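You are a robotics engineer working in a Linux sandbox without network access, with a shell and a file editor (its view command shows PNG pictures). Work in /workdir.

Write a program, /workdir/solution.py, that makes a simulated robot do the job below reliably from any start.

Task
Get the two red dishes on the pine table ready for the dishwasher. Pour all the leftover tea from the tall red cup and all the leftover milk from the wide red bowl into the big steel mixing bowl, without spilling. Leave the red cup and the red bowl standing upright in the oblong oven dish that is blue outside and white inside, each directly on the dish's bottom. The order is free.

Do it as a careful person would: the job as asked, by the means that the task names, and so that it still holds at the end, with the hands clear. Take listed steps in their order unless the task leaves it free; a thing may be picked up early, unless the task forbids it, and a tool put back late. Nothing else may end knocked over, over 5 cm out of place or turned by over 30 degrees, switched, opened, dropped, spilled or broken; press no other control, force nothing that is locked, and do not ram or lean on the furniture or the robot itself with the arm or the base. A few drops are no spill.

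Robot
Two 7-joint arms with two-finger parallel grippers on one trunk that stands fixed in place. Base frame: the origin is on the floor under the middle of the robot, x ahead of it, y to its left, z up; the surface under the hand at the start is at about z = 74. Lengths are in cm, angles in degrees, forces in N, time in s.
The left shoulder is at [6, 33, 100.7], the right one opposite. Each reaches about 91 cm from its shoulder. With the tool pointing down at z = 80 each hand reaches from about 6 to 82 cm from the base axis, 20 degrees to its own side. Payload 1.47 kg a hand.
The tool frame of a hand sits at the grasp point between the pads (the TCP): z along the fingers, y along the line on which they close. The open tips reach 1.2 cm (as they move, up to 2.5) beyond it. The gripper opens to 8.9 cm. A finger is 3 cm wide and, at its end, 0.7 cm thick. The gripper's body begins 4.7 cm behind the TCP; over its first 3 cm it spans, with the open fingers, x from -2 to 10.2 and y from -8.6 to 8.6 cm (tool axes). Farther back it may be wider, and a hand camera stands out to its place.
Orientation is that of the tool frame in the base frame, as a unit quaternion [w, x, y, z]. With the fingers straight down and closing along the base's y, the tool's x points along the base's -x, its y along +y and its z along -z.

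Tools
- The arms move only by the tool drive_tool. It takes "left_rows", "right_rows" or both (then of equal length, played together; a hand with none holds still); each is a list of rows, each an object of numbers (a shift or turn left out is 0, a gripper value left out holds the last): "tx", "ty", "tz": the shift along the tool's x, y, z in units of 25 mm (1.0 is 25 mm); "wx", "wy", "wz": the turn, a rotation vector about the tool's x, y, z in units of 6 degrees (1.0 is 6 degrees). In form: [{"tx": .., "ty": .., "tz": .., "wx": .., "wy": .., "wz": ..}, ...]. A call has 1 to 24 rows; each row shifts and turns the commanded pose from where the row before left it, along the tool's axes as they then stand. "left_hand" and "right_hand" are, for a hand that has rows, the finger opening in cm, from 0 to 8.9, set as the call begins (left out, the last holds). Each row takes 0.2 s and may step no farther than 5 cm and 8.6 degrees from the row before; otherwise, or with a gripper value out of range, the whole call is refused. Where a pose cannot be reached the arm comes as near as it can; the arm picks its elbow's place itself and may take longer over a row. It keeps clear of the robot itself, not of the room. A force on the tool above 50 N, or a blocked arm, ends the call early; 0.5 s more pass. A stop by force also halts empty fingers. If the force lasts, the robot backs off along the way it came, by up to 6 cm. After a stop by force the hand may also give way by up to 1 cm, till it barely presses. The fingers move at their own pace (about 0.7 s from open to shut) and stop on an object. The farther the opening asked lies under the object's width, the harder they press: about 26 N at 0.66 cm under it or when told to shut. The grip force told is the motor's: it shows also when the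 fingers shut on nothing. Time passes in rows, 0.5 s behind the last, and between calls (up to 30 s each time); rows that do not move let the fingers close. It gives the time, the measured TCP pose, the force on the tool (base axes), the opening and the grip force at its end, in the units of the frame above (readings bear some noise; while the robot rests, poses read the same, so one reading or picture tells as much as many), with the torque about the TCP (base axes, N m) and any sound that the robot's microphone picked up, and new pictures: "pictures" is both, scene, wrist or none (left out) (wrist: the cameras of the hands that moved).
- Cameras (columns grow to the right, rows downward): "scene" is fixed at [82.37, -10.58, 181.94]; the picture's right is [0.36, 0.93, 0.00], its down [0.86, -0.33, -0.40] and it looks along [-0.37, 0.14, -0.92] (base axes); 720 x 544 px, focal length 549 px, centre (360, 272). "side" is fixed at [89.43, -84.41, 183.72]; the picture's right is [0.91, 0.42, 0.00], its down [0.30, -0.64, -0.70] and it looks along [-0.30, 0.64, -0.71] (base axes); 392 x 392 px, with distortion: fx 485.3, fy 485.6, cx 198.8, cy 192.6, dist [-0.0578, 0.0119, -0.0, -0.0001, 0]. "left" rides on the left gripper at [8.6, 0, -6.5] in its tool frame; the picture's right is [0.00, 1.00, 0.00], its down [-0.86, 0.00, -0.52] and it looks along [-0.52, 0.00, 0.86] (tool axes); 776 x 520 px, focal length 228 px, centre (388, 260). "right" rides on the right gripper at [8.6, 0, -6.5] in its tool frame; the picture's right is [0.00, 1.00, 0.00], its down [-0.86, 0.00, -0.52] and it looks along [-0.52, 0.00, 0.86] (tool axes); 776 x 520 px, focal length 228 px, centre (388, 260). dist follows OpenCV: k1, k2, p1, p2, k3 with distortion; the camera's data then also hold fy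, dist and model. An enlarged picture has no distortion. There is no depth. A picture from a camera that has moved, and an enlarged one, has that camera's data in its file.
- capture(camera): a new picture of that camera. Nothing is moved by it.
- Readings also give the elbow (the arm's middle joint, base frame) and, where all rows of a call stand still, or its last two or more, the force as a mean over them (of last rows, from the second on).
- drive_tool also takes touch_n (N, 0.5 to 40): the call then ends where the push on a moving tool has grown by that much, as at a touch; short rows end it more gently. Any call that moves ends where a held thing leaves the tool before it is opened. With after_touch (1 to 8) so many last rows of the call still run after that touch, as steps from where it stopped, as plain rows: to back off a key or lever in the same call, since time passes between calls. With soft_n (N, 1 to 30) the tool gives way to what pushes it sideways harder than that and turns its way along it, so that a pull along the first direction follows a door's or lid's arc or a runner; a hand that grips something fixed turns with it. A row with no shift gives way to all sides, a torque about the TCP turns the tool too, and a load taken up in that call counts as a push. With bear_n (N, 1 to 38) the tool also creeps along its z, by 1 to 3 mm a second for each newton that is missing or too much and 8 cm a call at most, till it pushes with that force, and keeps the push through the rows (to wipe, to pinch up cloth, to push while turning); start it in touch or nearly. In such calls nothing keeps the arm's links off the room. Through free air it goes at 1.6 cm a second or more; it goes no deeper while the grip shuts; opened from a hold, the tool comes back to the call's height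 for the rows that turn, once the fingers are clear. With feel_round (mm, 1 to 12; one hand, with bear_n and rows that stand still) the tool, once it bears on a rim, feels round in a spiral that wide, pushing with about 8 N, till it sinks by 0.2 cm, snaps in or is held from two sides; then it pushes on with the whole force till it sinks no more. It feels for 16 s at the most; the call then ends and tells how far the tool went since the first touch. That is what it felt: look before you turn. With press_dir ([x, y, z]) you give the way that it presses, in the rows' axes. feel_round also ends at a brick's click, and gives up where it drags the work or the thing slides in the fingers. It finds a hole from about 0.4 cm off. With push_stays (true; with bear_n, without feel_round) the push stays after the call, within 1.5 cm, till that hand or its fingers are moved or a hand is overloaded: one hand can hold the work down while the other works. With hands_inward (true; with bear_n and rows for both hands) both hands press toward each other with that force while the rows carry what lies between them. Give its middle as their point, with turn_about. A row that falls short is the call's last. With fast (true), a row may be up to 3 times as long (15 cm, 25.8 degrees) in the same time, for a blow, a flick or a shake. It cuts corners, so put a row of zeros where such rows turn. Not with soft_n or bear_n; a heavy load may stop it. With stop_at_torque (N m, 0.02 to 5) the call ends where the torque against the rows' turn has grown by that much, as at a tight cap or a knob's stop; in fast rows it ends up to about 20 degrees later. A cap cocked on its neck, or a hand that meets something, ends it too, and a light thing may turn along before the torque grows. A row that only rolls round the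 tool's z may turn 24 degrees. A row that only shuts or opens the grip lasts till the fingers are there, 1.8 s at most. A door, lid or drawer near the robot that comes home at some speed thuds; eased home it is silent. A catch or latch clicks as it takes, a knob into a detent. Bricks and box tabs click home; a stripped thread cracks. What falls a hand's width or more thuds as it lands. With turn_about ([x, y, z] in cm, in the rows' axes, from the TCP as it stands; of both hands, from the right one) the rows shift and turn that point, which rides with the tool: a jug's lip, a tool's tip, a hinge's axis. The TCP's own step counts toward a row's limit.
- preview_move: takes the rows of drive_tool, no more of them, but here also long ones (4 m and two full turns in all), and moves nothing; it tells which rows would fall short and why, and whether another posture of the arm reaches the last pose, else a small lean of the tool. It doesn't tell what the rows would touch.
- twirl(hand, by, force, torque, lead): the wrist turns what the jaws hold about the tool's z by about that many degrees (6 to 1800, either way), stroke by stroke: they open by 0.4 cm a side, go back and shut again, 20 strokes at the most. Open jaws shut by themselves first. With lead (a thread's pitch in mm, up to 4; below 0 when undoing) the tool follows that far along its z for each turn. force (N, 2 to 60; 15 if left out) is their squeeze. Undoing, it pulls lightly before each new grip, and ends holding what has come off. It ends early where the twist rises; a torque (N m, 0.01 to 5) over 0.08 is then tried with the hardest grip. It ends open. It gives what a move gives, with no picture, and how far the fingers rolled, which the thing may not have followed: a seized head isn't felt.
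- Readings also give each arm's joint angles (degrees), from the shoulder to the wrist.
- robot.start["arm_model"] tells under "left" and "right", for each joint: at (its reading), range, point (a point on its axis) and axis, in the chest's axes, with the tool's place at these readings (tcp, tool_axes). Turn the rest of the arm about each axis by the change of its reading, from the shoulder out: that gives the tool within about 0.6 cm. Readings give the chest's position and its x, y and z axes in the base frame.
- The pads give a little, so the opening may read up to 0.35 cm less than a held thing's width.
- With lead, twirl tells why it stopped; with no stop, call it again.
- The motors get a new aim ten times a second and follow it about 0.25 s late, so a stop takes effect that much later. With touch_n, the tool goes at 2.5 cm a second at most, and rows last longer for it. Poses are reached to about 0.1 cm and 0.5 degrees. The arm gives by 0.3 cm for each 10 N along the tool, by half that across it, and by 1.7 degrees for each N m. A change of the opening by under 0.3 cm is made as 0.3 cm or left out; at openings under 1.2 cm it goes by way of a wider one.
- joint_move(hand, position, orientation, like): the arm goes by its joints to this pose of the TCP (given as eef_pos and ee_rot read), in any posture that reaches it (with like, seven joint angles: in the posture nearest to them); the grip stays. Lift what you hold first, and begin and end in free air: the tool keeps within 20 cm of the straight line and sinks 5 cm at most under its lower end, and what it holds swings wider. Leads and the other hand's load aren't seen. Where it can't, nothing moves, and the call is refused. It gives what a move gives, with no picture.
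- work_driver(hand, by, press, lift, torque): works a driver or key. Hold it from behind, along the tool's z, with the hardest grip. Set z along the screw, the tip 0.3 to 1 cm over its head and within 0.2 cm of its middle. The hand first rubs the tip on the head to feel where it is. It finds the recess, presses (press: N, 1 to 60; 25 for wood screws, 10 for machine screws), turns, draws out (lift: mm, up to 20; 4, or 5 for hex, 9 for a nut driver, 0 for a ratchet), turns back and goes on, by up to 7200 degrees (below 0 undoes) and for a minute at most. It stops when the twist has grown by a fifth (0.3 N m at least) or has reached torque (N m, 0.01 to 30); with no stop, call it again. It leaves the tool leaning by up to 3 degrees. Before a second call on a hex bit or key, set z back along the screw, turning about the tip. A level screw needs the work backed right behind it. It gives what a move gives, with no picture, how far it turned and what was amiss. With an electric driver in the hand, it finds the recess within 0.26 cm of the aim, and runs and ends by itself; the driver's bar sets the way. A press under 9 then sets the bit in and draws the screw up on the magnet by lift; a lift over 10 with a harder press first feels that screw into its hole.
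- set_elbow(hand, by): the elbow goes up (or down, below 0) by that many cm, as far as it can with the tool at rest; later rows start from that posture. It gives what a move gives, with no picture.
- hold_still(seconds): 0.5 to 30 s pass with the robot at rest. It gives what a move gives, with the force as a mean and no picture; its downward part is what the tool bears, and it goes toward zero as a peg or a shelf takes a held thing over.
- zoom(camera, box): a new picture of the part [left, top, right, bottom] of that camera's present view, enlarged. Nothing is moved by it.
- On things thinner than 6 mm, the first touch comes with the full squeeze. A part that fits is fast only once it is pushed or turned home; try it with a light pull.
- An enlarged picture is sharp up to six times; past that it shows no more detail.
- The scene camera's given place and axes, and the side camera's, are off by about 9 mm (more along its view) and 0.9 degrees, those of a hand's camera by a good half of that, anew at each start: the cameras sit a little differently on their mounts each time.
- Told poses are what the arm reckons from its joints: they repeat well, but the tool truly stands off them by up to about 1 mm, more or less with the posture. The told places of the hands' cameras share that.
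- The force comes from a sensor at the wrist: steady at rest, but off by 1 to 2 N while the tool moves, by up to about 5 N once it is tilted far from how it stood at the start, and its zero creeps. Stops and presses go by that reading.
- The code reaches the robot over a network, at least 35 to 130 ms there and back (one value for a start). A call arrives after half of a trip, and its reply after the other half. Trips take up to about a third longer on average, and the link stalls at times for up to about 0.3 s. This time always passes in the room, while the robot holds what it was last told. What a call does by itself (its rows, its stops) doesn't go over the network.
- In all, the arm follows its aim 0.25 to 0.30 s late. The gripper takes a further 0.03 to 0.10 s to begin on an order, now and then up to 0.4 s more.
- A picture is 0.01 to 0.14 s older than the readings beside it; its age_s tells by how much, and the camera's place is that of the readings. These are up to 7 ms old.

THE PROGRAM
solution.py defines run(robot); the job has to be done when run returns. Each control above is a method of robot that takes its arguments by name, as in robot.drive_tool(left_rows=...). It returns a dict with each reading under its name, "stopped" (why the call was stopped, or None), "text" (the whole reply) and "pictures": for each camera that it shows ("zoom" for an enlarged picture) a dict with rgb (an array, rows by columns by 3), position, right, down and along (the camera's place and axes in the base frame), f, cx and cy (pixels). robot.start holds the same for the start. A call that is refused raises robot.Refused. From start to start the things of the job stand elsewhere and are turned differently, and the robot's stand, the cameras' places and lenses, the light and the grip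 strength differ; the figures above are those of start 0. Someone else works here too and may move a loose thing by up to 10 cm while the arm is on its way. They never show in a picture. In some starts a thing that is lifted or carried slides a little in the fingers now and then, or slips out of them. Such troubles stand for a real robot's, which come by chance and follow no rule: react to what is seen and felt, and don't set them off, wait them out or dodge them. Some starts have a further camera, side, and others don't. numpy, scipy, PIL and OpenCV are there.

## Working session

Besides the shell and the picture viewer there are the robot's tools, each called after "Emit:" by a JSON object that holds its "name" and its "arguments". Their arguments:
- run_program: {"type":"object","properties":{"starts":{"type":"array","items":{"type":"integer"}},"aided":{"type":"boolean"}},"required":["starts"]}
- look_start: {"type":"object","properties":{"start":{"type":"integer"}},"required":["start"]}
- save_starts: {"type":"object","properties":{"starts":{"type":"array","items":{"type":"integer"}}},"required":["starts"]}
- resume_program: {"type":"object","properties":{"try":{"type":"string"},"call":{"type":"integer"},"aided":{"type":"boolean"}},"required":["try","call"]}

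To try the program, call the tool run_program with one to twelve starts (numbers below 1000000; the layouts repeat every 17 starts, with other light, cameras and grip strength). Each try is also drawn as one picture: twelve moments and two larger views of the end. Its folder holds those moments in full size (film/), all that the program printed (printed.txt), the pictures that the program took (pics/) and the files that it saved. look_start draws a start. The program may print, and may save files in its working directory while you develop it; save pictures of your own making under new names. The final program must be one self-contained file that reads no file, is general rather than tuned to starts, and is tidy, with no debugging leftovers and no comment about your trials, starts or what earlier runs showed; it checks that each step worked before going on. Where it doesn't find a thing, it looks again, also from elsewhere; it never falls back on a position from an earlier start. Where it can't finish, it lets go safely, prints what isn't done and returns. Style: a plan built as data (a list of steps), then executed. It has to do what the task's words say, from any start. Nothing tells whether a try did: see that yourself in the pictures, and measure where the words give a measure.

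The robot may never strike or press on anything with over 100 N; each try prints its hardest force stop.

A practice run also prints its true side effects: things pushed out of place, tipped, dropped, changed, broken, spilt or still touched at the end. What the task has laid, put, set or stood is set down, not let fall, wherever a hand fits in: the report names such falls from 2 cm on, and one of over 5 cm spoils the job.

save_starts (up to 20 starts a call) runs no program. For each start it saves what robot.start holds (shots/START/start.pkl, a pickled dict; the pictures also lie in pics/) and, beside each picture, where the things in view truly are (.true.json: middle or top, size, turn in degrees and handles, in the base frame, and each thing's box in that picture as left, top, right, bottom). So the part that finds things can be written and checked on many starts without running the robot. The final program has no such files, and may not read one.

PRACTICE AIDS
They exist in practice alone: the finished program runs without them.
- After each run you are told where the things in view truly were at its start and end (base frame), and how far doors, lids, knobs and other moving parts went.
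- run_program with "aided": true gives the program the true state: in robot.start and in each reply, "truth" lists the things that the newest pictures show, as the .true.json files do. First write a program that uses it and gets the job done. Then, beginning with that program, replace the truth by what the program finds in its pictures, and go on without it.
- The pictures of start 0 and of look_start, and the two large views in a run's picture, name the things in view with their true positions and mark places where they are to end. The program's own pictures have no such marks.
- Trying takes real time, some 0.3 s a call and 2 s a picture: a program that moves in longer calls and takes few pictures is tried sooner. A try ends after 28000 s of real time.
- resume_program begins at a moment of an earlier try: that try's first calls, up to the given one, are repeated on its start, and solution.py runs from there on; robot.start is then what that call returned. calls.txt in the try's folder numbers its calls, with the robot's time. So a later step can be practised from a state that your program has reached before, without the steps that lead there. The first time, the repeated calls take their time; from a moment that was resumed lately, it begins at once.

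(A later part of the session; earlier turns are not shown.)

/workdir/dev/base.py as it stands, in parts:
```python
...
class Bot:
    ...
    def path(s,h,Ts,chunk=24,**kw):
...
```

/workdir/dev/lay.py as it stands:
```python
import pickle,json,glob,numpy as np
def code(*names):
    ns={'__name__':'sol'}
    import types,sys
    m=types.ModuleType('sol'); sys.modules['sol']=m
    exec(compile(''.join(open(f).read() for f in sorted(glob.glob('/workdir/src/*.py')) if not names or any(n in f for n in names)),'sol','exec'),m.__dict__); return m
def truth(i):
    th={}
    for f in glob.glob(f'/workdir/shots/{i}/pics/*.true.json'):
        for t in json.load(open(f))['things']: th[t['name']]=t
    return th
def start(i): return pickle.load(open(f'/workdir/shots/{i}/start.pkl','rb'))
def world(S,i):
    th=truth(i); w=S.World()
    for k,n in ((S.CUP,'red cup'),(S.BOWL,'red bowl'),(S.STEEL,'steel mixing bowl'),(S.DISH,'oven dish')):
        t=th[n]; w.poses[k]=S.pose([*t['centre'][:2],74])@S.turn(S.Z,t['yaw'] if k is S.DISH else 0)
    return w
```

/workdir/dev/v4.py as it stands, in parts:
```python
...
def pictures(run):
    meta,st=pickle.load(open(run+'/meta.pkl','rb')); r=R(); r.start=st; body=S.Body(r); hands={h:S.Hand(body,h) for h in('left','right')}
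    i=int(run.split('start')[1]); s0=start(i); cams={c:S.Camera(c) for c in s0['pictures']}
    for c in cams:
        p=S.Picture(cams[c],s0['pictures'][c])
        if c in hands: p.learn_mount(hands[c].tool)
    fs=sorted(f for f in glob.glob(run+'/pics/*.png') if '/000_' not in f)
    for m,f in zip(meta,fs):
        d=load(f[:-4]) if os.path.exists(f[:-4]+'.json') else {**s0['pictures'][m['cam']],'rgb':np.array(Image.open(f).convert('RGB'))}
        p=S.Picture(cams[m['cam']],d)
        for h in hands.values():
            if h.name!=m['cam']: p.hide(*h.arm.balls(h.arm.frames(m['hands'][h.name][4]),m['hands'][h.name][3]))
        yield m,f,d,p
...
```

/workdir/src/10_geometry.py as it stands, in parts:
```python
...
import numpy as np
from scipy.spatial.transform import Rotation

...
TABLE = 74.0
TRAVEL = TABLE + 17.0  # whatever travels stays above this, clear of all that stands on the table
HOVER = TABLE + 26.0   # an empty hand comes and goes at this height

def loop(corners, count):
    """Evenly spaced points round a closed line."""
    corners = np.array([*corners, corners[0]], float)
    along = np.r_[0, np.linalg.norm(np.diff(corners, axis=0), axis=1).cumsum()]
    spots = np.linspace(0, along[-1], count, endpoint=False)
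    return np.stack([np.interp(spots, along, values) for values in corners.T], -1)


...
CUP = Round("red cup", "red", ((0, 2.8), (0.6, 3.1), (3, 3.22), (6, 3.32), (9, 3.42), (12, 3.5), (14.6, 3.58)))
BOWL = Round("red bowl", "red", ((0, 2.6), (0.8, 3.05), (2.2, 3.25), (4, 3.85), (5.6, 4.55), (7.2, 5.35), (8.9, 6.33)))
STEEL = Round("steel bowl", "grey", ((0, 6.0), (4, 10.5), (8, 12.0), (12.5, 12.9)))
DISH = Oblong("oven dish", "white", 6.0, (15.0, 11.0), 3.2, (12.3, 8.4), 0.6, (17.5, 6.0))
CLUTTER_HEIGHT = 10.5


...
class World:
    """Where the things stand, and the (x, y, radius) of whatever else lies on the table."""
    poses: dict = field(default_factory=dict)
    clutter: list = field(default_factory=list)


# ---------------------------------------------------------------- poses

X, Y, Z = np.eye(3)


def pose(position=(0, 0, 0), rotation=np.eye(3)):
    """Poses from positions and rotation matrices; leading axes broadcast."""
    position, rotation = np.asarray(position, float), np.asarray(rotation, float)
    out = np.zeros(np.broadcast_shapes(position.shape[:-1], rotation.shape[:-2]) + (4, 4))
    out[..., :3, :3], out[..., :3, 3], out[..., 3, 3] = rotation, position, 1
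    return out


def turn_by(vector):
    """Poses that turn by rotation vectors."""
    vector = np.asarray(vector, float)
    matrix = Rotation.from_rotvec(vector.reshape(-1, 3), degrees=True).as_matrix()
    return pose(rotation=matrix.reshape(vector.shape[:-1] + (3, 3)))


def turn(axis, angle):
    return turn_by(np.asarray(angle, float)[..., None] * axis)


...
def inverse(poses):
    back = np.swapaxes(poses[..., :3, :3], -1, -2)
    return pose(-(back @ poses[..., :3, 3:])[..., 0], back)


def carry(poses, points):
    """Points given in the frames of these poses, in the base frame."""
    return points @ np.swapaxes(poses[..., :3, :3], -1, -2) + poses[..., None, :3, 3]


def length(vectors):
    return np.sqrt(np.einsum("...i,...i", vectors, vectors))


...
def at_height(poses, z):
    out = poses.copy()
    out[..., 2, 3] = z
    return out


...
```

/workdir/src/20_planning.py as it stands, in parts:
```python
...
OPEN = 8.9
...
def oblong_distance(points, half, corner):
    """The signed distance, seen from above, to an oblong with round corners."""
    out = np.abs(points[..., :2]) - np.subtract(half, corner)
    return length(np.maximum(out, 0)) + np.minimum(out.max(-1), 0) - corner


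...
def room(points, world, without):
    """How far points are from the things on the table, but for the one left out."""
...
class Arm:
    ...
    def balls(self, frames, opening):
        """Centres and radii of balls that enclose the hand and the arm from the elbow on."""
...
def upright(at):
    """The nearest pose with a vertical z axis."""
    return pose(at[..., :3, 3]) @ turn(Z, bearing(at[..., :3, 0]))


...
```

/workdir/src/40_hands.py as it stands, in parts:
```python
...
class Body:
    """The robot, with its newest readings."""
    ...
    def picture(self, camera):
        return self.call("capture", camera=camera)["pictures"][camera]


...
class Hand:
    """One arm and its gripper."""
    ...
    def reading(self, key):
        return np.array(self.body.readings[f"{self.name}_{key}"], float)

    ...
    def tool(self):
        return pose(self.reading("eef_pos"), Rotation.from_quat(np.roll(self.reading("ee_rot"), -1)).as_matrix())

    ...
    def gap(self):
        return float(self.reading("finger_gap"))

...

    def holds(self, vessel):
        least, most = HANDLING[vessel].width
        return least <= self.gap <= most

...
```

```bash
cd /workdir && cat > src/30_vision.py <<'EOF'
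# ---------------------------------------------------------------- pictures

def ramp(value, low, high):
    return np.clip((value - low) / (high - low), 0, 1)


def grid(*axes):
    return np.stack(np.meshgrid(*axes, indexing="ij"), -1).reshape(-1, len(axes))


def nudge(steps):
    """Poses from (shift, rotation vector) rows."""
    return pose(steps[..., :3]) @ turn_by(steps[..., 3:])


def carry_all(poses, points):
    """An array of points of any shape, carried by each of the poses."""
    return carry(poses, points.reshape(-1, 3)).reshape(poses.shape[:-2] + points.shape)


CELL = 1.25
AHEAD, ACROSS = np.arange(14, 100, CELL), np.arange(-70, 70, CELL)
TABLETOP = grid(AHEAD, ACROSS, [TABLE])
PINE = (0.42, -0.65, 4.15)  # log of red to green, of blue to green, and of green
FINGER = loop([(1.4, 5.33, -2.35), (1.4, 5.3, -0.55), (1.4, 5.2, -0.3), (1.4, 5.22, 1.2), (1.4, 4.64, 1.2),
               (1.2, 4.44, 1.14), (-1.4, 4.44, 1.14), (-1.4, 4.44, -2.15)], 60)
SEEN, SURE = 0.45, 0.65     # how much of an outline edges must bear out


@dataclass
class Camera:
    """What is learnt about a camera: how the table looks to it, and how it stands off its told place."""
    pine: np.ndarray = None
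    askew: np.ndarray = field(default_factory=pose)
    shift: np.ndarray = field(default_factory=lambda: np.zeros(3))
    mount_known: bool = False


class Picture:
    """A picture, split into layers that tell how much each pixel is of one colour."""

    def __init__(self, camera, data):
        self.camera = camera
        self.told = pose(data["position"], np.array([data["right"], data["down"], data["along"]]).T)
        self.focus = np.array([data["f"], data.get("fy", data["f"])])
        self.centre = np.array([data["cx"], data["cy"]]) - 0.5
        rgb = np.asarray(data["rgb"], np.float32)
        if data.get("dist") is not None:
            lens = np.r_[np.c_[np.diag(self.focus), self.centre], [Z]]
            rgb = cv2.undistort(rgb, lens, np.asarray(data["dist"], float))
        red, green, blue = np.moveaxis(np.log(cv2.GaussianBlur(rgb, (0, 0), 0.8) + 3), -1, 0)
        tones = np.dstack([red - green, blue - green, green])
        if camera.pine is None:
            seen = self.sample(tones, self.project(TABLETOP)[0])
            camera.pine = np.median([PINE, *seen[seen[:, 0] - seen[:, 1] > 0.65]], 0)
        redder, bluer, lighter = np.moveaxis(tones - camera.pine, -1, 0)
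        grey = ramp(bluer - redder, 0.3, 0.65) * ramp(bluer - redder, 1.7, 1.2)
        self.layers = {
            "pine": ramp(np.hypot(redder, bluer), 0.45, 0.3),
            "red": ramp(redder + 0.58 * np.maximum(bluer, 0), 0.12, 0.5),
            "blue": ramp(bluer - redder, 1.2, 1.7),
            "grey": grey,
            "white": grey * ramp(lighter, -0.4, 0.2),
            "black": ramp(np.maximum(red, green) - camera.pine[2], 0.2, -0.5),
        }
        self.hidden = np.zeros(rgb.shape[:2], np.float32)

    @property
    def place(self):
        return pose(self.camera.shift) @ self.told @ self.camera.askew

    def project(self, points):
        """The pixels of points, and how many pixels a centimetre makes there."""
        place = self.place
        local = (points - place[:3, 3]) @ place[:3, :3]
        scale = 1 / np.maximum(local[..., 2:], 0.01)
        return local[..., :2] * scale * self.focus + self.centre, scale[..., 0] * self.focus[0]

    @staticmethod
    def sample(image, pixels):
        """The image's values at these pixels; NaN outside it."""
        last = np.array(image.shape[1::-1]) - 1
        column, row = np.moveaxis(np.clip(np.rint(pixels), 0, last).astype(int), -1, 0)
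        values = image[row, column].astype(float)
        values[((pixels < 0) | (pixels > last)).any(-1)] = np.nan
        return values

    def shows(self, colour, pixels):
        """How much these pixels are of a colour; NaN where that can't be seen."""
        return self.sample(self.layers[colour] + self.hidden, pixels)

    def hide(self, centres, radii):
        """Leave out what these balls cover."""
        pixels, scale = self.project(centres)
        for pixel, size in zip(pixels, radii * scale):
            if size < self.focus[0] / 2:
                cv2.circle(self.hidden, np.rint(pixel).astype(int).tolist(), int(size) + 1, float("nan"), -1)

    def outline(self, rings):
        """Pixels, outward normals and scales of stacked rings, and which of their points outline the stack."""
        pixels, scale = self.project(rings)
        normals = (np.roll(pixels, -1, -2) - np.roll(pixels, 1, -2))[..., ::-1] * (1, -1)
        sense = np.sign((normals * (pixels - pixels.mean(-2, keepdims=True))).sum((-1, -2), keepdims=True))
        normals *= sense / (length(normals)[..., None] + 1e-9)
        farthest = np.einsum("...kjc,...mjc->...kmj", normals, pixels).max(-2)
        return pixels, normals, scale, farthest <= (normals * pixels).sum(-1) + 1e-6

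    def edges(self, colour, pixels, normals, widths, samples):
        """How far out along each normal the colour ends and how clearly; NaN where that can't be seen."""
        steps = np.linspace(-2, 2, samples)
        middles = (steps[1:] + steps[:-1]) / 2
        spots = pixels[..., None, :] + normals[..., None, :] * (widths[..., None] * steps)[..., None]
        drops = -np.diff(self.shows(colour, spots)) * np.exp(-middles ** 2 / 2)
        pulls = np.maximum(drops, 0) + 1e-9
        return widths * (pulls @ middles) / pulls.sum(-1), drops.sum(-1)

    def support(self, colour, frames, rings, width, samples):
        """How well edges bear out the top ring in each frame, from 0 to 1. Half of it may be out of sight."""
        pixels, normals, scale, outer = self.outline(carry_all(frames, rings))
        clear = self.edges(colour, pixels, normals, np.maximum(width * scale, 2.0), samples)[1]
        clear, outer = (values[..., -1, :].reshape(len(frames), -1) for values in (clear, outer))
        seen = outer & np.isfinite(clear)
        return np.where(seen, clear, 0).sum(1) / np.maximum(seen.sum(1), outer.sum(1) / 2 + 1)

    def fit(self, colour, frame, rings, spread, width):
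        """Move the frame, within about the spread, till the rings that ride in it lie on the colour's edges."""
        step, trials = np.zeros(6), np.r_[np.zeros((1, 6)), np.eye(6) * 1e-3]
        for window in np.geomspace(width, 0.05, 12):
            moved = carry_all(frame @ nudge((step + trials) * spread), rings)
            pixels, normals, scale, outer = self.outline(moved[0])
            widths = np.maximum(window * scale, 2.0)
            offsets, clear = self.edges(colour, pixels, normals, widths, 17)
            use = outer & (clear > 0.1)
            slopes = ((self.project(moved[1:])[0] - pixels) * normals).sum(-1)[:, use] / 1e-3
            weighted = slopes * (clear ** 2 / (widths ** 2 + 4 * offsets ** 2))[use]
            step = np.linalg.solve(weighted @ slopes.T + np.eye(6), weighted @ (offsets[use] + step @ slopes))
        return frame @ nudge(step * spread)

    def match(self, colour, frames, rings, spread, width):
        """The best of these frames for the rings, refined, and its support."""
        rough = np.concatenate([self.support(colour, part, rings, width / 3, 2)
                                for part in np.array_split(frames, len(frames) // 2000 + 1)])
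        fits = np.array([self.fit(colour, frame, rings, spread, width) for frame in frames[np.argsort(-rough)[:5]]])
        supports = self.support(colour, fits, rings, 0.15, 13)
        return fits[supports.argmax()], supports.max()

    def find(self, thing, around=None, reach=0):
        """The pose and support of a thing that stands within reach of a pose, or anywhere on the table."""
        span = np.arange(-reach, reach + 1)
        frames = pose(TABLETOP) if around is None else pose(grid(span, span, [0])) @ around
        if thing is DISH and len(frames) > 1:
            frames = (frames[:, None] @ turn(Z, np.arange(-90, 90, 10))).reshape(-1, 4, 4)
            handles = carry(frames, np.outer((1, -1), X) * (DISH.handle[0] - 1.2) + DISH.height * Z)
            frames = frames[np.argsort(-np.nansum(self.shows("blue", self.project(handles)[0]), 1))[:2000]]
        return self.match(thing.colour, frames, thing.outline, (3, 3, 0, 0, 0, 10 * (thing is DISH)), 1.0)

    def find_held(self, vessel, tool, hold):
        """The hold in which a vessel now sits between the fingers, and its support."""
        upward = hold[2, :3] * (1, 0, 1)
        slides = pose(np.outer(np.arange(-5, 5.1, 0.4), upward / length(upward)))
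        rings = carry_all(inverse(hold), vessel.outline)
        moved, support = self.match(vessel.colour, tool @ slides, rings, (0.4, 0.2, 0.4, 2, 3, 2), 0.8)
        return hold @ inverse(moved) @ tool, support

    def learn_mount(self, tool):
        """Tell from the wide open fingers how a hand's camera sits on its mount."""
        place, span = self.place, np.linspace(-1.6, 1.6, 11)
        fingers = carry_all(inverse(place) @ tool, np.array([[FINGER], [FINGER * (1, -1, 1)]]))
        moved, support = self.match("black", place @ pose(grid(span, span, span)), fingers, (0.5,) * 6, 0.3)
        if support > SEEN:
            self.camera.askew, self.camera.mount_known = inverse(moved) @ place, True


def find_clutter(pictures, world):
    """Circles round the other things on the table: the gaps in the pine that all pictures agree on."""
    cells = TABLETOP + Z
    views = np.array([picture.shows("pine", picture.project(cells)[0]) for picture in pictures])
    pine = (views > 0.5).any(0).reshape(len(AHEAD), len(ACROSS)).astype(np.uint8)
    table = cv2.morphologyEx(pine, cv2.MORPH_CLOSE, cv2.getStructuringElement(cv2.MORPH_ELLIPSE, (11, 11)))
    unknown = room(cells, world, None) > 3.0
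    if DISH in world.poses:
        unknown &= oblong_distance(carry(inverse(world.poses[DISH]), cells), DISH.handle[:1] + DISH.rim[1:], 1.0) > 3.0
    gaps = (table - pine) & (unknown & np.isfinite(views).any(0)).reshape(pine.shape)
    gaps = cv2.morphologyEx(gaps, cv2.MORPH_OPEN, np.ones((3, 3), np.uint8))
    circles = map(cv2.minEnclosingCircle, cv2.findContours(gaps, cv2.RETR_EXTERNAL, cv2.CHAIN_APPROX_NONE)[0])
    return [(AHEAD[0] + CELL * row, ACROSS[0] + CELL * column, CELL * size + 2.0)
            for (column, row), size in circles if CELL * size < 9.0]


EOF
cat > src/45_eyes.py <<'EOF'
# ---------------------------------------------------------------- looking

class Eyes:
    """The cameras, and what they tell of the world."""

    def __init__(self, body, hands, world):
        self.body, self.hands, self.world = body, hands, world
        self.cameras = {name: Camera() for name in body.robot.start["pictures"]}
        self.fixed = sorted(set(self.cameras) - {hand.name for hand in hands})

    def develop(self, name, data):
        picture = Picture(self.cameras[name], data)
        for hand in self.hands:
            if hand.name != name:
                picture.hide(*hand.balls())
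            elif hand.gap > OPEN - 0.15 and not picture.camera.mount_known:
                picture.learn_mount(hand.tool)
        return picture

    def pictures(self, names):
        return (self.develop(name, self.body.picture(name)) for name in names)

    def begin(self):
        """Find everything in the first pictures, having set the fixed cameras right by those of the hands."""
        pictures = {name: self.develop(name, data) for name, data in self.body.robot.start["pictures"].items()}
        for name in self.fixed:
            found = [(thing, *pictures[name].find(thing)) for thing in THINGS]
            pairs = [(at, *pictures[hand.name].find(thing, at, 5))
                     for thing, at, support in found if support > SEEN for hand in self.hands]
            offsets = [(close - at)[:3, 3] for at, close, support in pairs if support > SURE]
            if offsets:
                self.cameras[name].shift = np.median(offsets, 0)
        self.update(THINGS, [pictures[name] for name in self.fixed])
        self.world.clutter = find_clutter(pictures.values(), self.world)

    def sight(self, thing, picture):
        """A thing's pose in a picture, with its support. It takes clearly better support to tell that it has moved."""
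        old = self.world.poses.get(thing)
        if old is None:
            return picture.find(thing)
        stayed, moved = picture.find(thing, old), picture.find(thing, old, 13)
        return moved if moved[1] > max(stayed[1], SEEN) + 0.1 else stayed

    def update(self, things, pictures):
        """Note where the things stand, from as many of the pictures as it takes. Tells which weren't seen."""
        best = dict.fromkeys(things, (None, SEEN))
        for picture in pictures:
            for thing in things:
                if best[thing][1] < SURE:
                    best[thing] = max(best[thing], self.sight(thing, picture), key=lambda sight: sight[1])
            if all(support >= SURE for _, support in best.values()):
                break
        for thing, (at, _) in best.items():
            if at is not None:
                self.world.stand(thing, at)
        return [thing for thing, (at, _) in best.items() if at is None]
EOF
python - <<'EOF'
s=open('src/10_geometry.py').read()
s=s.replace('''CLUTTER_HEIGHT = 10.5
''','''THINGS = (STEEL, DISH, BOWL, CUP)
CLUTTER_HEIGHT = 10.5
''')
s=s.replace('''    clutter: list = field(default_factory=list)
''','''    clutter: list = field(default_factory=list)

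    def in_dish(self, vessel):
        """Whether the vessel's whole foot is on the dish's flat bottom."""
        if vessel not in self.poses or DISH not in self.poses:
            return False
        foot = (inverse(self.poses[DISH]) @ self.poses[vessel])[:3, 3]
        return oblong_distance(foot, DISH.bottom, 2.0) < -vessel.wall[0][1]

    def stand(self, thing, at):
        self.poses[thing] = at_height(upright(at), TABLE)
        if thing is not DISH and self.in_dish(thing):
            self.poses[thing][2, 3] += DISH.floor
''')
s=s.replace("HOVER = TABLE + 26.0 ","HOVER = TABLE + 29.0 ")
open('src/10_geometry.py','w').write(s)
s=open('src/40_hands.py').read()
s=s.replace('''    def holds(self, vessel):''','''    def balls(self):
        """Centres and radii of balls that enclose the arm from the elbow on, and what it holds."""
        centres, radii = self.arm.balls(self.arm.frames(self.reading("joint angles")), self.gap)
        if not self.held:
            return centres, radii
        heights, widths = np.transpose(self.held.wall)
        return np.r_[centres, carry(self.load, np.outer(heights, Z))], np.r_[radii, widths + 0.5]

    def holds(self, vessel):''')
open('src/40_hands.py','w').write(s)
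EOF
cat > dev/v6.py <<'EOF'
import sys,time; sys.path.insert(0,'dev')
from lay import *
from PIL import Image
import cv2
np.set_printoptions(suppress=True,linewidth=200,precision=1)
S=code('10_','20_','30_','40_','45_')
class R: pass
for i in map(int,sys.argv[1:]):
    st=start(i); w=world(S,i); r=R(); r.start=st; body=S.Body(r); hands=[S.Hand(body,h) for h in('left','right')]
    W=S.World(); e=S.Eyes(body,hands,W); t=time.time(); e.begin()
    print(i,'%.1fs'%(time.time()-t),'err',np.array([S.length((W.poses[k]-w.poses[k])[:2,3]) if k in W.poses else 99 for k in S.THINGS]),'clutter',np.array(W.clutter).round().astype(int).tolist(), hands[0].tool[:3,3].round(),hands[1].tool[:3,3].round())
    pickle.dump(W.clutter,open(f'shots/{i}/clutter.pkl','wb'))
    p=e.develop('scene',st['pictures']['scene']); im=st['pictures']['scene']['rgb'].copy()
    for x,y,rr in W.clutter:
        q,sc=p.project(np.array([x,y,75])); cv2.circle(im,tuple(q.astype(int).tolist()),int(rr*sc),(0,255,0),2)
    Image.fromarray(im).resize((360,272)).save(f'/tmp/cl{i}.png')
EOF
export OMP_NUM_THREADS=1; (python dev/v6.py $(seq 0 8) > /tmp/a & python dev/v6.py $(seq 9 16) > /tmp/b; wait); cat /tmp/a /tmp/b; python -c "
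from PIL import Image
im=Image.new('RGB',(360*5,272*4))
for i in range(17): im.paste(Image.open(f'/tmp/cl{i}.png'),(360*(i%5),272*(i//5)))
im.save('pics/v.png')"
```

```text
0 4.9s err [0.2 0.2 0.4 0.3] clutter [[86, 25, 5], [78, -47, 7], [71, 38, 5], [41, 68, 6], [22, 35, 11], [15, 39, 4], [20, -36, 10]] [ 36.  15. 111.] [ 35. -17. 118.]
1 4.4s err [0.6 0.3 0.4 0.5] clutter [[83, 26, 7], [67, 36, 6]] [ 39.  25. 111.] [ 37. -12. 118.]
2 4.4s err [0.5 0.3 0.2 0.2] clutter [[83, 11, 6], [67, 23, 6], [16, -66, 7]] [ 37.  11. 112.] [ 34. -20. 119.]
3 4.5s err [0.4 0.3 0.4 0.7] clutter [[82, 13, 6], [66, 24, 6], [36, 63, 4], [15, 28, 8]] [ 38.   7. 117.] [ 36. -29. 111.]
4 4.5s err [0.1 0.4 0.5 0.3] clutter [[82, 8, 6], [66, 19, 6]] [ 38.   7. 119.] [ 37. -28. 113.]
5 4.7s err [0.3 0.5 0.1 0.7] clutter [[82, 9, 5], [69, 21, 4], [64, 21, 4], [47, 63, 8], [35, 64, 7], [15, 27, 8]] [ 32.   4. 115.] [ 33. -20. 118.]
6 4.4s err [0.4 0.7 0.4 0.7] clutter [[81, 18, 5], [78, 43, 8], [68, 44, 4], [67, 68, 5], [66, 31, 6], [56, 42, 4], [38, 66, 7]] [ 37.  12. 111.] [ 36. -15. 115.]
7 4.5s err [1.8 0.3 0.6 0.4] clutter [[88, 12, 6], [73, 59, 4], [72, 24, 6], [55, 68, 5], [41, 66, 6]] [ 38.  10. 111.] [ 39. -25. 112.]
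8 4.2s err [0.6 0.5 0.3 1. ] clutter [[87, 24, 6], [73, 35, 5], [61, 54, 6], [58, 67, 4], [22, 36, 4], [16, 35, 4]] [ 33.  20. 114.] [ 36. -14. 117.]
9 4.7s err [0.3 0.3 0.5 0.4] clutter [[87, 9, 6], [72, 22, 5], [70, 65, 7], [55, 68, 6], [42, 63, 9], [16, 27, 6]] [ 39.   3. 108.] [ 34. -31. 116.]
10 4.4s err [0.4 0.8 0.5 0.5] clutter [[87, 8, 5], [72, 19, 6], [23, -41, 4], [20, 31, 10]] [ 39.  -0. 116.] [ 40. -41. 115.]
11 4.3s err [0.4 0.8 0.9 0.3] clutter [[97, 21, 5], [83, 64, 8], [82, 34, 6]] [ 36.  15. 114.] [ 33. -63. 111.]
12 4.4s err [0.6 0.4 0.2 0.6] clutter [[82, 7, 5], [66, 18, 6], [35, 59, 4], [18, 36, 5]] [ 39.  -0. 118.] [ 35. -30. 116.]
13 4.4s err [0.3 0.3 0.4 0.4] clutter [[82, 17, 5], [65, 28, 5], [37, 66, 5]] [ 38.   8. 117.] [ 32. -22. 116.]
14 4.4s err [0.6 0.4 0.5 0.2] clutter [[87, 17, 6], [71, 29, 6], [40, 64, 8], [22, 28, 9], [22, 14, 7], [22, 4, 5]] [ 39.   5. 108.] [ 37. -28. 112.]
15 4.4s err [0.2 0.2 0.2 0.1] clutter [[78, 21, 6], [63, 32, 6], [52, 66, 6], [40, 66, 8], [26, 39, 7], [15, -37, 8]] [ 38.   8. 110.] [ 39. -24. 110.]
16 4.4s err [0.2 0.1 0.7 0. ] clutter [[86, 42, 8], [82, 14, 5], [68, 68, 6], [66, 26, 6], [46, 68, 3], [38, 64, 8], [26, 38, 7], [15, 39, 4]] [ 38.   8. 111.] [ 38. -27. 112.]
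```

View /workdir/pics/v.png

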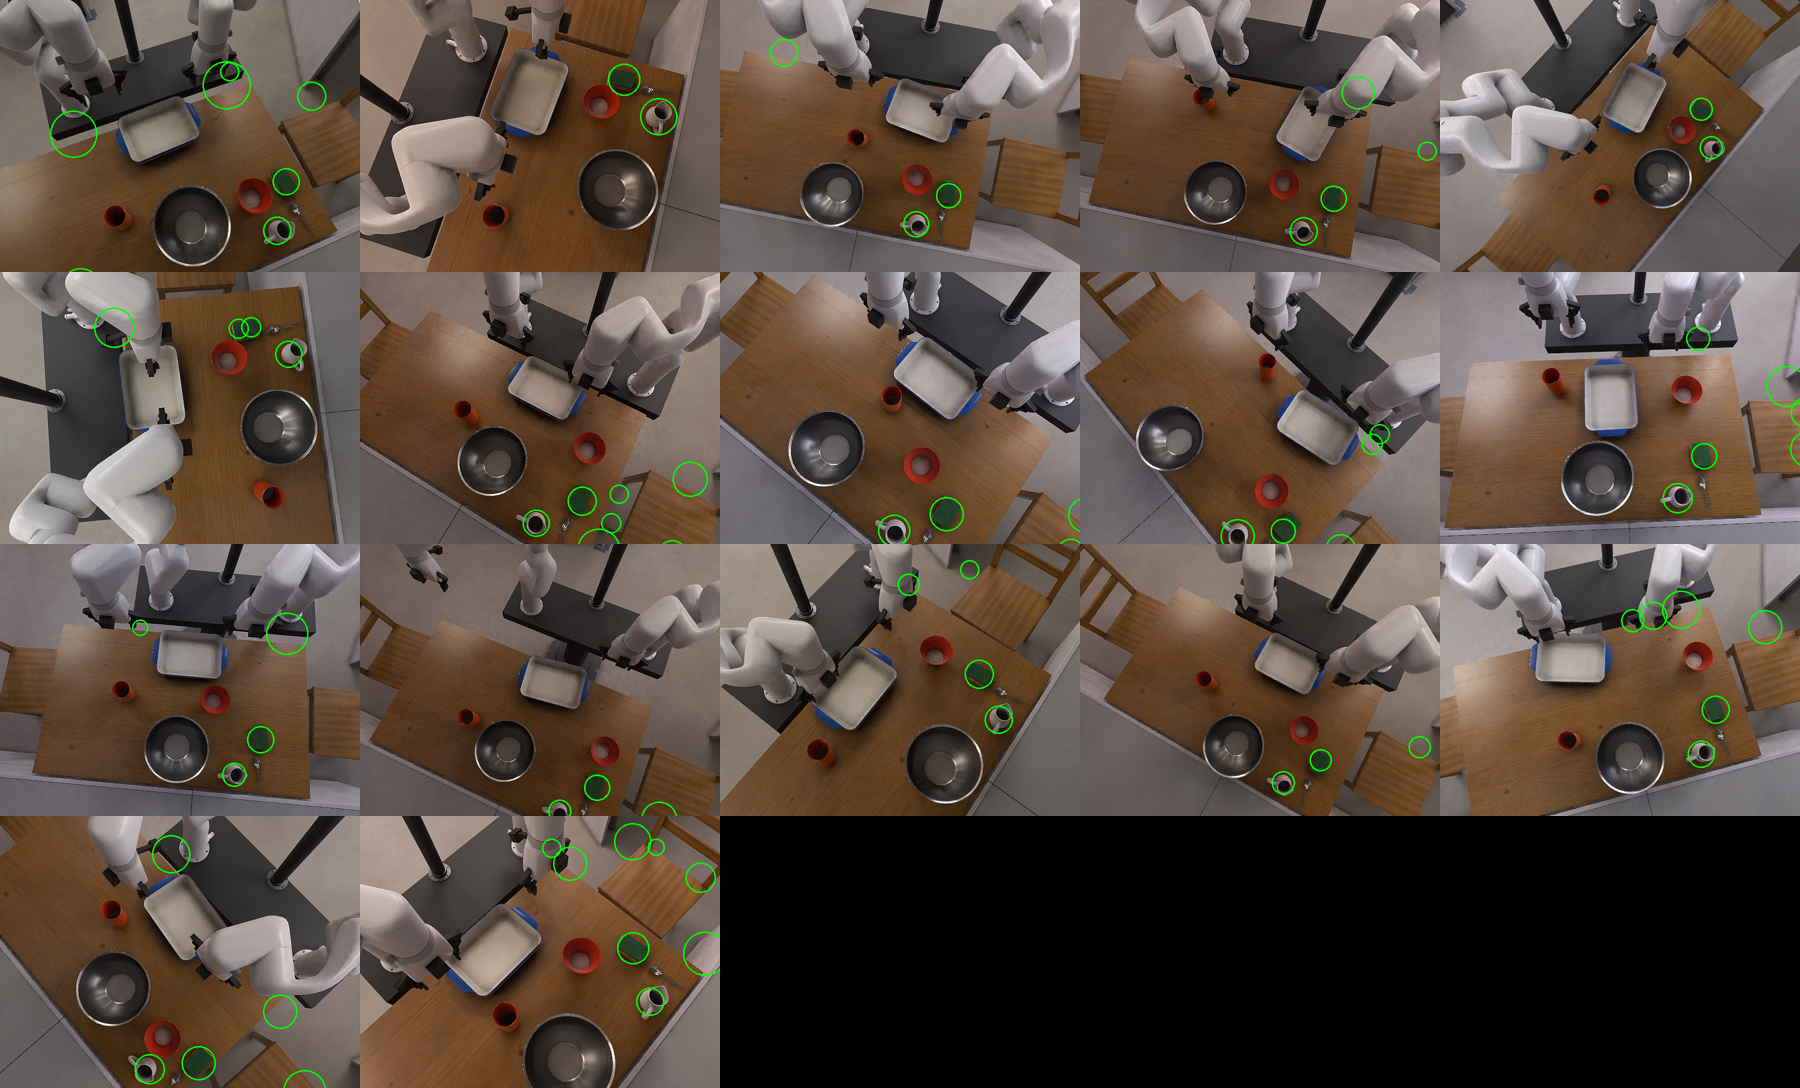

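```bash
cd /workdir && python - <<'EOF'
s=open('src/30_vision.py').read()
old=s[s.index("def find_clutter"):]
new='''def find_clutter(pictures, world):
    """Circles round the other things on the table: the holes in the pine that all pictures agree on."""
    pine = np.any([picture.shows("pine", picture.project(TABLETOP + Z)[0]) > 0.5 for picture in pictures], 0)
    known = room(TABLETOP, world, None) < 3.0
    plain = (pine | known).reshape(len(AHEAD), len(ACROSS))
    labels, count = ndimage.label(ndimage.binary_opening(ndimage.binary_fill_holes(plain) & ~plain, np.ones((3, 3))))
    holes = [TABLETOP[labels.ravel() == label + 1, :2] for label in range(count)]
    circles = [(*hole.mean(0), length(hole - hole.mean(0)).max() + 2.0) for hole in holes]
    return [circle for circle in circles if room(np.r_[circle[:2], TABLE], world, None) > circle[2] - 3.0]


'''
s=s.replace(old,new)
open('src/30_vision.py','w').write(s)
s=open('src/10_geometry.py').read()
s=s.replace("from scipy.spatial","from scipy import ndimage\nfrom scipy.spatial")
open('src/10_geometry.py','w').write(s)
EOF
export OMP_NUM_THREADS=1; (python dev/v6.py $(seq 0 8) > /tmp/a & python dev/v6.py $(seq 9 16) > /tmp/b; wait); cat /tmp/a /tmp/b | cut -d']' -f1- | sed 's/\] \[ .*//' ; python dev/v3.py 7:scene 7:side
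```

```text
0 4.7s err [0.2 0.2 0.4 0.3] clutter [[71, 38, 5], [78, -47, 7], [86, 25, 5]
1 4.4s err [0.6 0.3 0.4 0.5] clutter [[67, 37, 6], [83, 26, 7]
2 4.6s err [0.5 0.3 0.2 0.2] clutter [[67, 23, 6], [82, 11, 6]
3 4.5s err [0.4 0.3 0.4 0.7] clutter [[66, 25, 6], [82, 13, 6]
4 4.5s err [0.1 0.4 0.5 0.3] clutter [[66, 19, 6], [82, 8, 6]
5 4.7s err [0.3 0.5 0.1 0.7] clutter [[64, 21, 4], [69, 21, 4], [82, 9, 5]
6 4.6s err [0.4 0.7 0.4 0.7] clutter [[56, 42, 4], [66, 31, 6], [68, 44, 4], [78, 43, 8], [81, 19, 5]
7 4.5s err [1.8 0.3 0.6 0.4] clutter [[72, 24, 6], [87, 12, 6]
8 4.3s err [0.6 0.5 0.3 1. ] clutter [[73, 35, 5]
9 4.9s err [0.3 0.3 0.5 0.4] clutter [[72, 22, 5], [87, 9, 6]
10 4.6s err [0.4 0.8 0.5 0.5] clutter [[72, 19, 6], [87, 7, 5]
11 4.2s err [0.4 0.8 0.9 0.3] clutter [[82, 34, 6]
12 4.3s err [0.6 0.4 0.2 0.6] clutter [[66, 18, 6], [82, 6, 5]
13 4.4s err [0.3 0.3 0.4 0.4] clutter [[65, 27, 5], [82, 16, 5]
14 4.6s err [0.6 0.4 0.5 0.2] clutter [[71, 29, 6], [87, 17, 6]
15 4.4s err [0.2 0.2 0.2 0.1] clutter [[63, 32, 6], [78, 21, 6]
16 4.4s err [0.2 0.1 0.7 0. ] clutter [[66, 26, 6], [82, 14, 5]Traceback (most recent call last):
  File "/workdir/dev/v3.py", line 16, in <module>
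    p=S.Picture(S.Camera(cam),st['pictures'][cam]); im=st['pictures'][cam]['rgb'].copy()
  File "sol", line 573, in __init__
numpy._core._exceptions._UFuncNoLoopError: ufunc 'subtract' did not contain a loop with signature matching types (dtype('float32'), dtype('<U5')) -> None
```

View /workdir/pics/v.png

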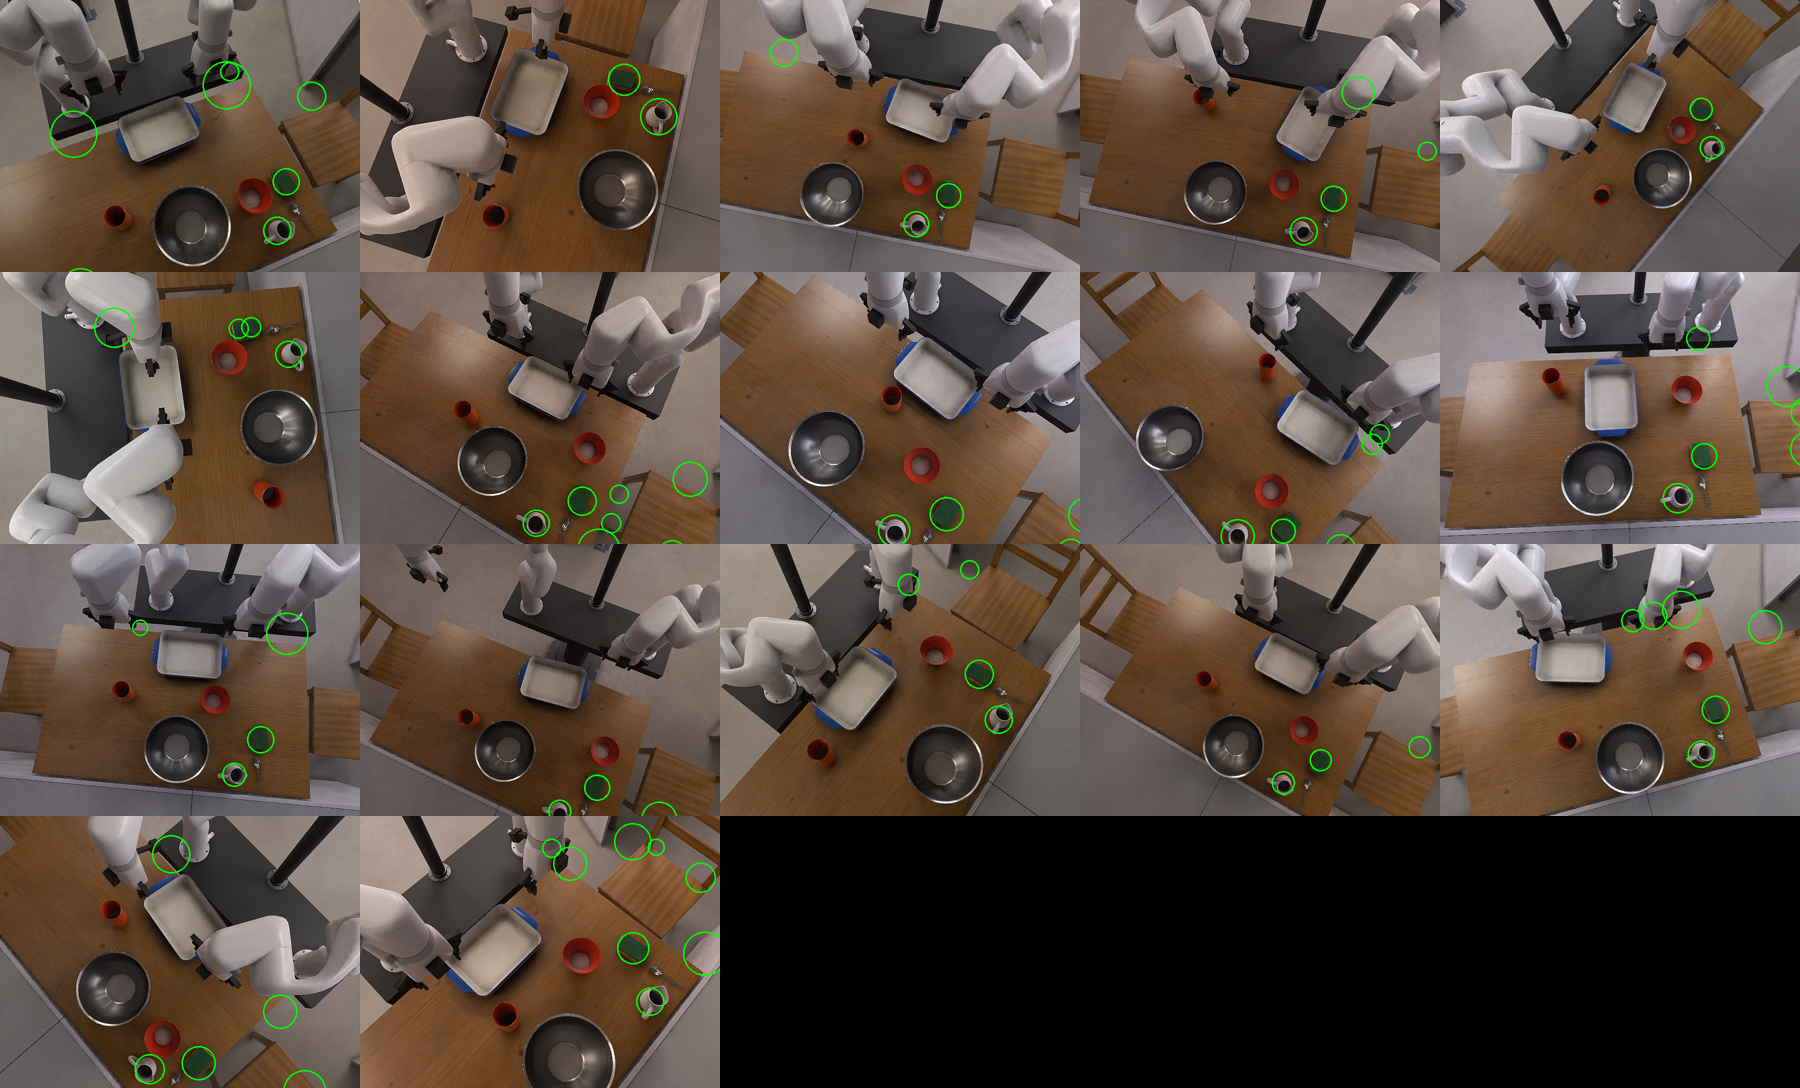

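```bash
cd /workdir && sed -i 's/S.Camera(cam)/S.Camera()/; s/S.Camera(c)/S.Camera()/' dev/v*.py && python - <<'EOF'
s=open('src/30_vision.py').read()
old=s[s.index("def find_clutter"):]
new='''def find_clutter(pictures, world):
    """Circles round the other things on the table: the gaps in the pine that all pictures agree on."""
    cells = TABLETOP.reshape(len(AHEAD), len(ACROSS), 3)
    pine = np.any([picture.shows("pine", picture.project(cells + Z)[0]) > 0.5 for picture in pictures], 0)
    table = ndimage.binary_closing(np.pad(pine, 4), iterations=4)[4:-4, 4:-4]
    known = ndimage.binary_fill_holes(room(cells, world, None) < 3.0)
    labels, count = ndimage.label(ndimage.binary_opening(ndimage.binary_fill_holes(table) & ~pine & ~known, np.ones((3, 3))))
    gaps = [cells[labels == label + 1, :2] for label in range(count)]
    circles = [(*gap.mean(0), length(gap - gap.mean(0)).max() + 2.0) for gap in gaps]
    return [circle for circle in circles if circle[2] < 10.0]


'''
s=s.replace(old,new)
open('src/30_vision.py','w').write(s)
EOF
export OMP_NUM_THREADS=1; (python dev/v6.py $(seq 0 8) > /tmp/a & python dev/v6.py $(seq 9 16) > /tmp/b; wait); cat /tmp/a /tmp/b | sed 's/\] \[ .*//; s/err.*clutter//' ; python dev/v3.py 7:scene 0:side
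```

```text
0 4.8s  [[21, -38, 9], [21, 20, 6], [71, 38, 5], [78, -47, 7], [86, 25, 5]
1 4.8s  [[67, 37, 6], [83, 26, 7]
2 4.6s  [[67, 23, 6], [82, 11, 6]
3 4.8s  [[36, 63, 4], [66, 25, 6], [82, 13, 6]
4 4.6s  [[66, 19, 6], [82, 8, 6]
5 4.8s  [[35, 62, 7], [47, 63, 8], [62, 59, 10], [64, 21, 4], [69, 21, 4], [82, 9, 5]
6 4.6s  [[40, 64, 4], [56, 42, 4], [66, 31, 6], [68, 44, 4], [78, 43, 8], [81, 19, 5]
7 5.9s  [[40, 64, 5], [72, 24, 6], [87, 12, 6]
8 5.1s  [[22, 37, 5], [61, 55, 6], [73, 35, 5], [87, 24, 6]
9 4.9s  [[43, 60, 8], [67, 64, 5], [72, 22, 5], [73, 63, 4], [87, 9, 6]
10 4.6s  [[22, -42, 5], [22, 30, 4], [72, 19, 6], [87, 7, 5]
11 4.0s  [[28, -12, 4], [82, 34, 6], [85, 62, 6]
12 4.4s  [[66, 18, 6], [82, 6, 5]
13 4.4s  [[37, 65, 4], [65, 27, 5], [82, 16, 5]
14 4.5s  [[22, 4, 5], [22, 14, 7], [22, 29, 10], [40, 61, 6], [71, 29, 6], [87, 17, 6]
15 4.5s  [[29, 38, 4], [44, 64, 4], [63, 32, 6], [78, 21, 6]
16 5.1s  [[29, 38, 4], [38, 62, 6], [66, 26, 6], [82, 14, 5], [86, 45, 5]
7 scene red cup 0.7250142792267661 [ 49.12 -17.64] [ 50.1 -16.7]
7 scene red bowl 0.665443564332158 [62.36  5.33] [62.7  5.9]
7 scene steel bowl 0.5561340225240983 [ 76.7  -24.52] [ 77.4 -23.9]
7 scene oven dish 0.9173750297638389 [30.89 -9.12] [32.1 -8.5]
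0 side red cup 0.9492341071809849 [ 60.83 -26.88] [ 61.9 -27.2]
0 side red bowl 0.9203359737124326 [70.42 20.93] [71.9 20.6]
0 side steel bowl 0.8845000643612053 [71.87 -4.  ] [73.  -4.4]
0 side oven dish 0.765429207872185 [31.2  -2.37] [32.4 -2.4]
```

View /workdir/pics/v.png

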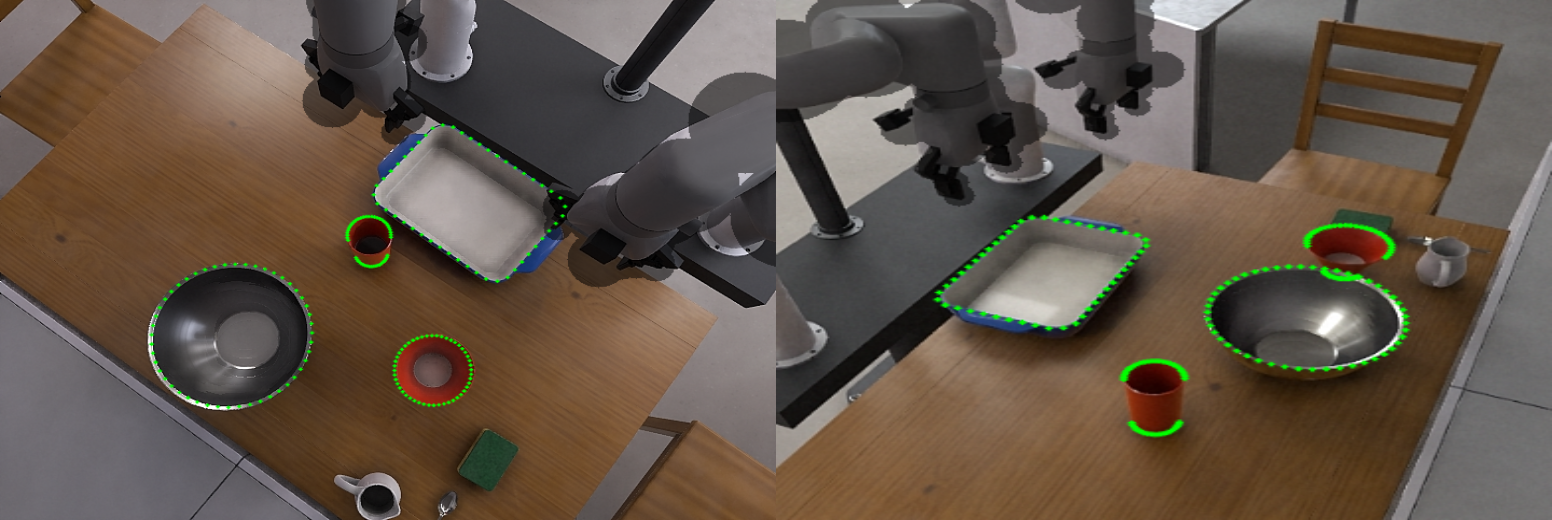

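```bash
cd /workdir && python - <<'EOF'
import sys; sys.path.insert(0,'dev')
from lay import *
print({k:v['size'] for k,v in truth(7).items()},{k:v['size'] for k,v in truth(0).items()})
s=open('src/30_vision.py').read()
old=s[s.index("def find_clutter"):]
new='''def find_clutter(pictures, world):
    """Circles round the other things on the table: the gaps in the pine that all pictures agree on."""
    cells = TABLETOP.reshape(len(AHEAD), len(ACROSS), 3)
    pine, black = (np.array([picture.shows(colour, picture.project(cells + Z)[0]) for picture in pictures])
                   for colour in ("pine", "black"))
    bare, seen = (pine > 0.5).any(0), (black < 0.5).any(0)
    table = ndimage.binary_opening(bare, iterations=2)
    table = ndimage.binary_fill_holes(ndimage.binary_closing(np.pad(table, 4), iterations=4))[4:-4, 4:-4]
    known = ndimage.binary_fill_holes(room(cells, world, None) < 3.0)
    labels, count = ndimage.label(ndimage.binary_opening(table & seen & ~bare & ~known, np.ones((3, 3))))
    gaps = [cells[labels == label + 1, :2] for label in range(count)]
    circles = [(*gap.mean(0), length(gap - gap.mean(0)).max() + 2.0) for gap in gaps]
    return [circle for circle in circles if circle[2] < 10.0]


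'''
s=s.replace(old,new)
s=s.replace('ramp(np.hypot(redder, bluer), 0.45, 0.3)','ramp(np.hypot(redder, bluer), 0.32, 0.2)')
open('src/30_vision.py','w').write(s)
s=open('src/10_geometry.py').read()
s=s.replace("(12.5, 12.9)","(12.5, 13.1)")
open('src/10_geometry.py','w').write(s)
EOF
export OMP_NUM_THREADS=1; (python dev/v6.py $(seq 0 18) > /tmp/a & python dev/v6.py $(seq 19 36) > /tmp/b; wait); cat /tmp/a /tmp/b | sed 's/\] \[ .*//; s/ [0-9.]*s err//; s/clutter//'
```

```text
{'red cup': [7.2, 7.1, 14.6], 'steel mixing bowl': [26.0, 25.6, 12.5], 'oven dish': [35.0, 22.0, 6.0], 'red bowl': [12.8, 12.5, 8.9]} {'red cup': [7.2, 7.1, 14.6], 'steel mixing bowl': [26.0, 25.6, 12.5], 'oven dish': [35.0, 22.0, 6.0], 'red bowl': [12.8, 12.5, 8.9]}
0 [0.2 0.2 0.4 0.3]  [[71, 37, 6], [78, -47, 7], [85, 25, 6]
1 [0.6 0.3 0.4 0.5]  [[66, 37, 7]
2 [0.4 0.3 0.2 0.2]  [[66, 23, 7], [82, 11, 6]
3 [0.5 0.3 0.4 0.7]  [[66, 24, 6]
4 [0.1 0.4 0.5 0.3]  [[66, 19, 6], [82, 8, 6]
5 [0.4 0.5 0.1 0.7]  [[66, 21, 6], [82, 9, 5]
6 [0.7 0.7 0.4 0.7]  [[57, 42, 4], [66, 31, 6], [82, 19, 6]
7 [0.5 0.3 0.6 0.4]  [[72, 24, 6], [87, 12, 6]
8 [0.7 0.5 0.3 1. ]  [[71, 35, 6], [85, 22, 4]
9 [0.3 0.3 0.5 0.4]  [[71, 22, 6], [87, 9, 6]
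10 [0.2 0.8 0.5 0.5]  [[72, 19, 6], [86, 7, 5]
11 [0.2 0.8 0.9 0.3]  [[82, 34, 6]
12 [0.4 0.4 0.2 0.6]  [[66, 18, 7], [82, 6, 5]
13 [0.5 0.3 0.4 0.4]  [[66, 27, 6], [82, 16, 5]
14 [0.6 0.4 0.5 0.2]  [[71, 29, 6], [87, 17, 6]
15 [0.2 0.2 0.2 0.1]  [[63, 32, 6], [78, 20, 6]
16 [0.5 0.1 0.7 0. ]  [[66, 26, 7], [82, 14, 6]
17 [0.6 0.7 0.2 0.8]  [[71, 37, 6], [76, 48, 5], [86, 25, 6]
18 [0.6 1.1 0.6 0.6]  [[66, 36, 6], [81, 25, 5]
19 [0.7 0.2 0.7 0.5]  [[66, 22, 6], [82, 10, 5]
20 [0.6 0.5 0.3 0.5]  [[66, 25, 6], [82, 13, 5]
21 [0.7 0.7 0.6 0.7]  [[65, 19, 7], [80, 8, 5]
22 [0.7 0.3 1.1 0.7]  [[66, 20, 7], [81, 8, 6]
23 [0.6 0.2 0.7 0.7]  [[66, 31, 6], [82, 19, 6]
24 [0.3 0.2 0.2 0.2]  [[71, 24, 6], [86, 12, 6]
25 [0.3 0.2 0.  0.1]  [[72, 37, 7], [85, 22, 4]
26 [0.5 0.4 0.4 0.7]  [[72, 21, 7]
27 [0.6 0.4 0.2 0.8]  [[72, 20, 6], [86, 7, 6]
28 [0.3 0.4 0.4 0.7]  [[80, 33, 5]
29 [0.5 0.6 0.2 0.9]  [[66, 19, 5], [82, 6, 5]
30 [0.1 0.7 0.2 0.5]  [[66, 28, 6], [80, 16, 5]
31 [0.8 0.5 0.5 0.8]  [[58, 42, 4], [71, 28, 5], [86, 15, 5]
32 [0.4 0.  0.2 0.5]  [[61, 32, 5], [62, 39, 4], [80, 21, 7]
33 [0.4 0.3 0.5 0.2]  [[66, 26, 6], [82, 14, 5]
34 [0.6 0.8 0.4 0.6]  [[71, 38, 6], [80, -49, 4], [86, 26, 6]
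35 [0.5 0.4 0.3 0.4]  [[68, 37, 5], [82, 25, 6]
36 [0.4 0.1 0.3 0.3]  [[66, 23, 6], [82, 11, 6]
```

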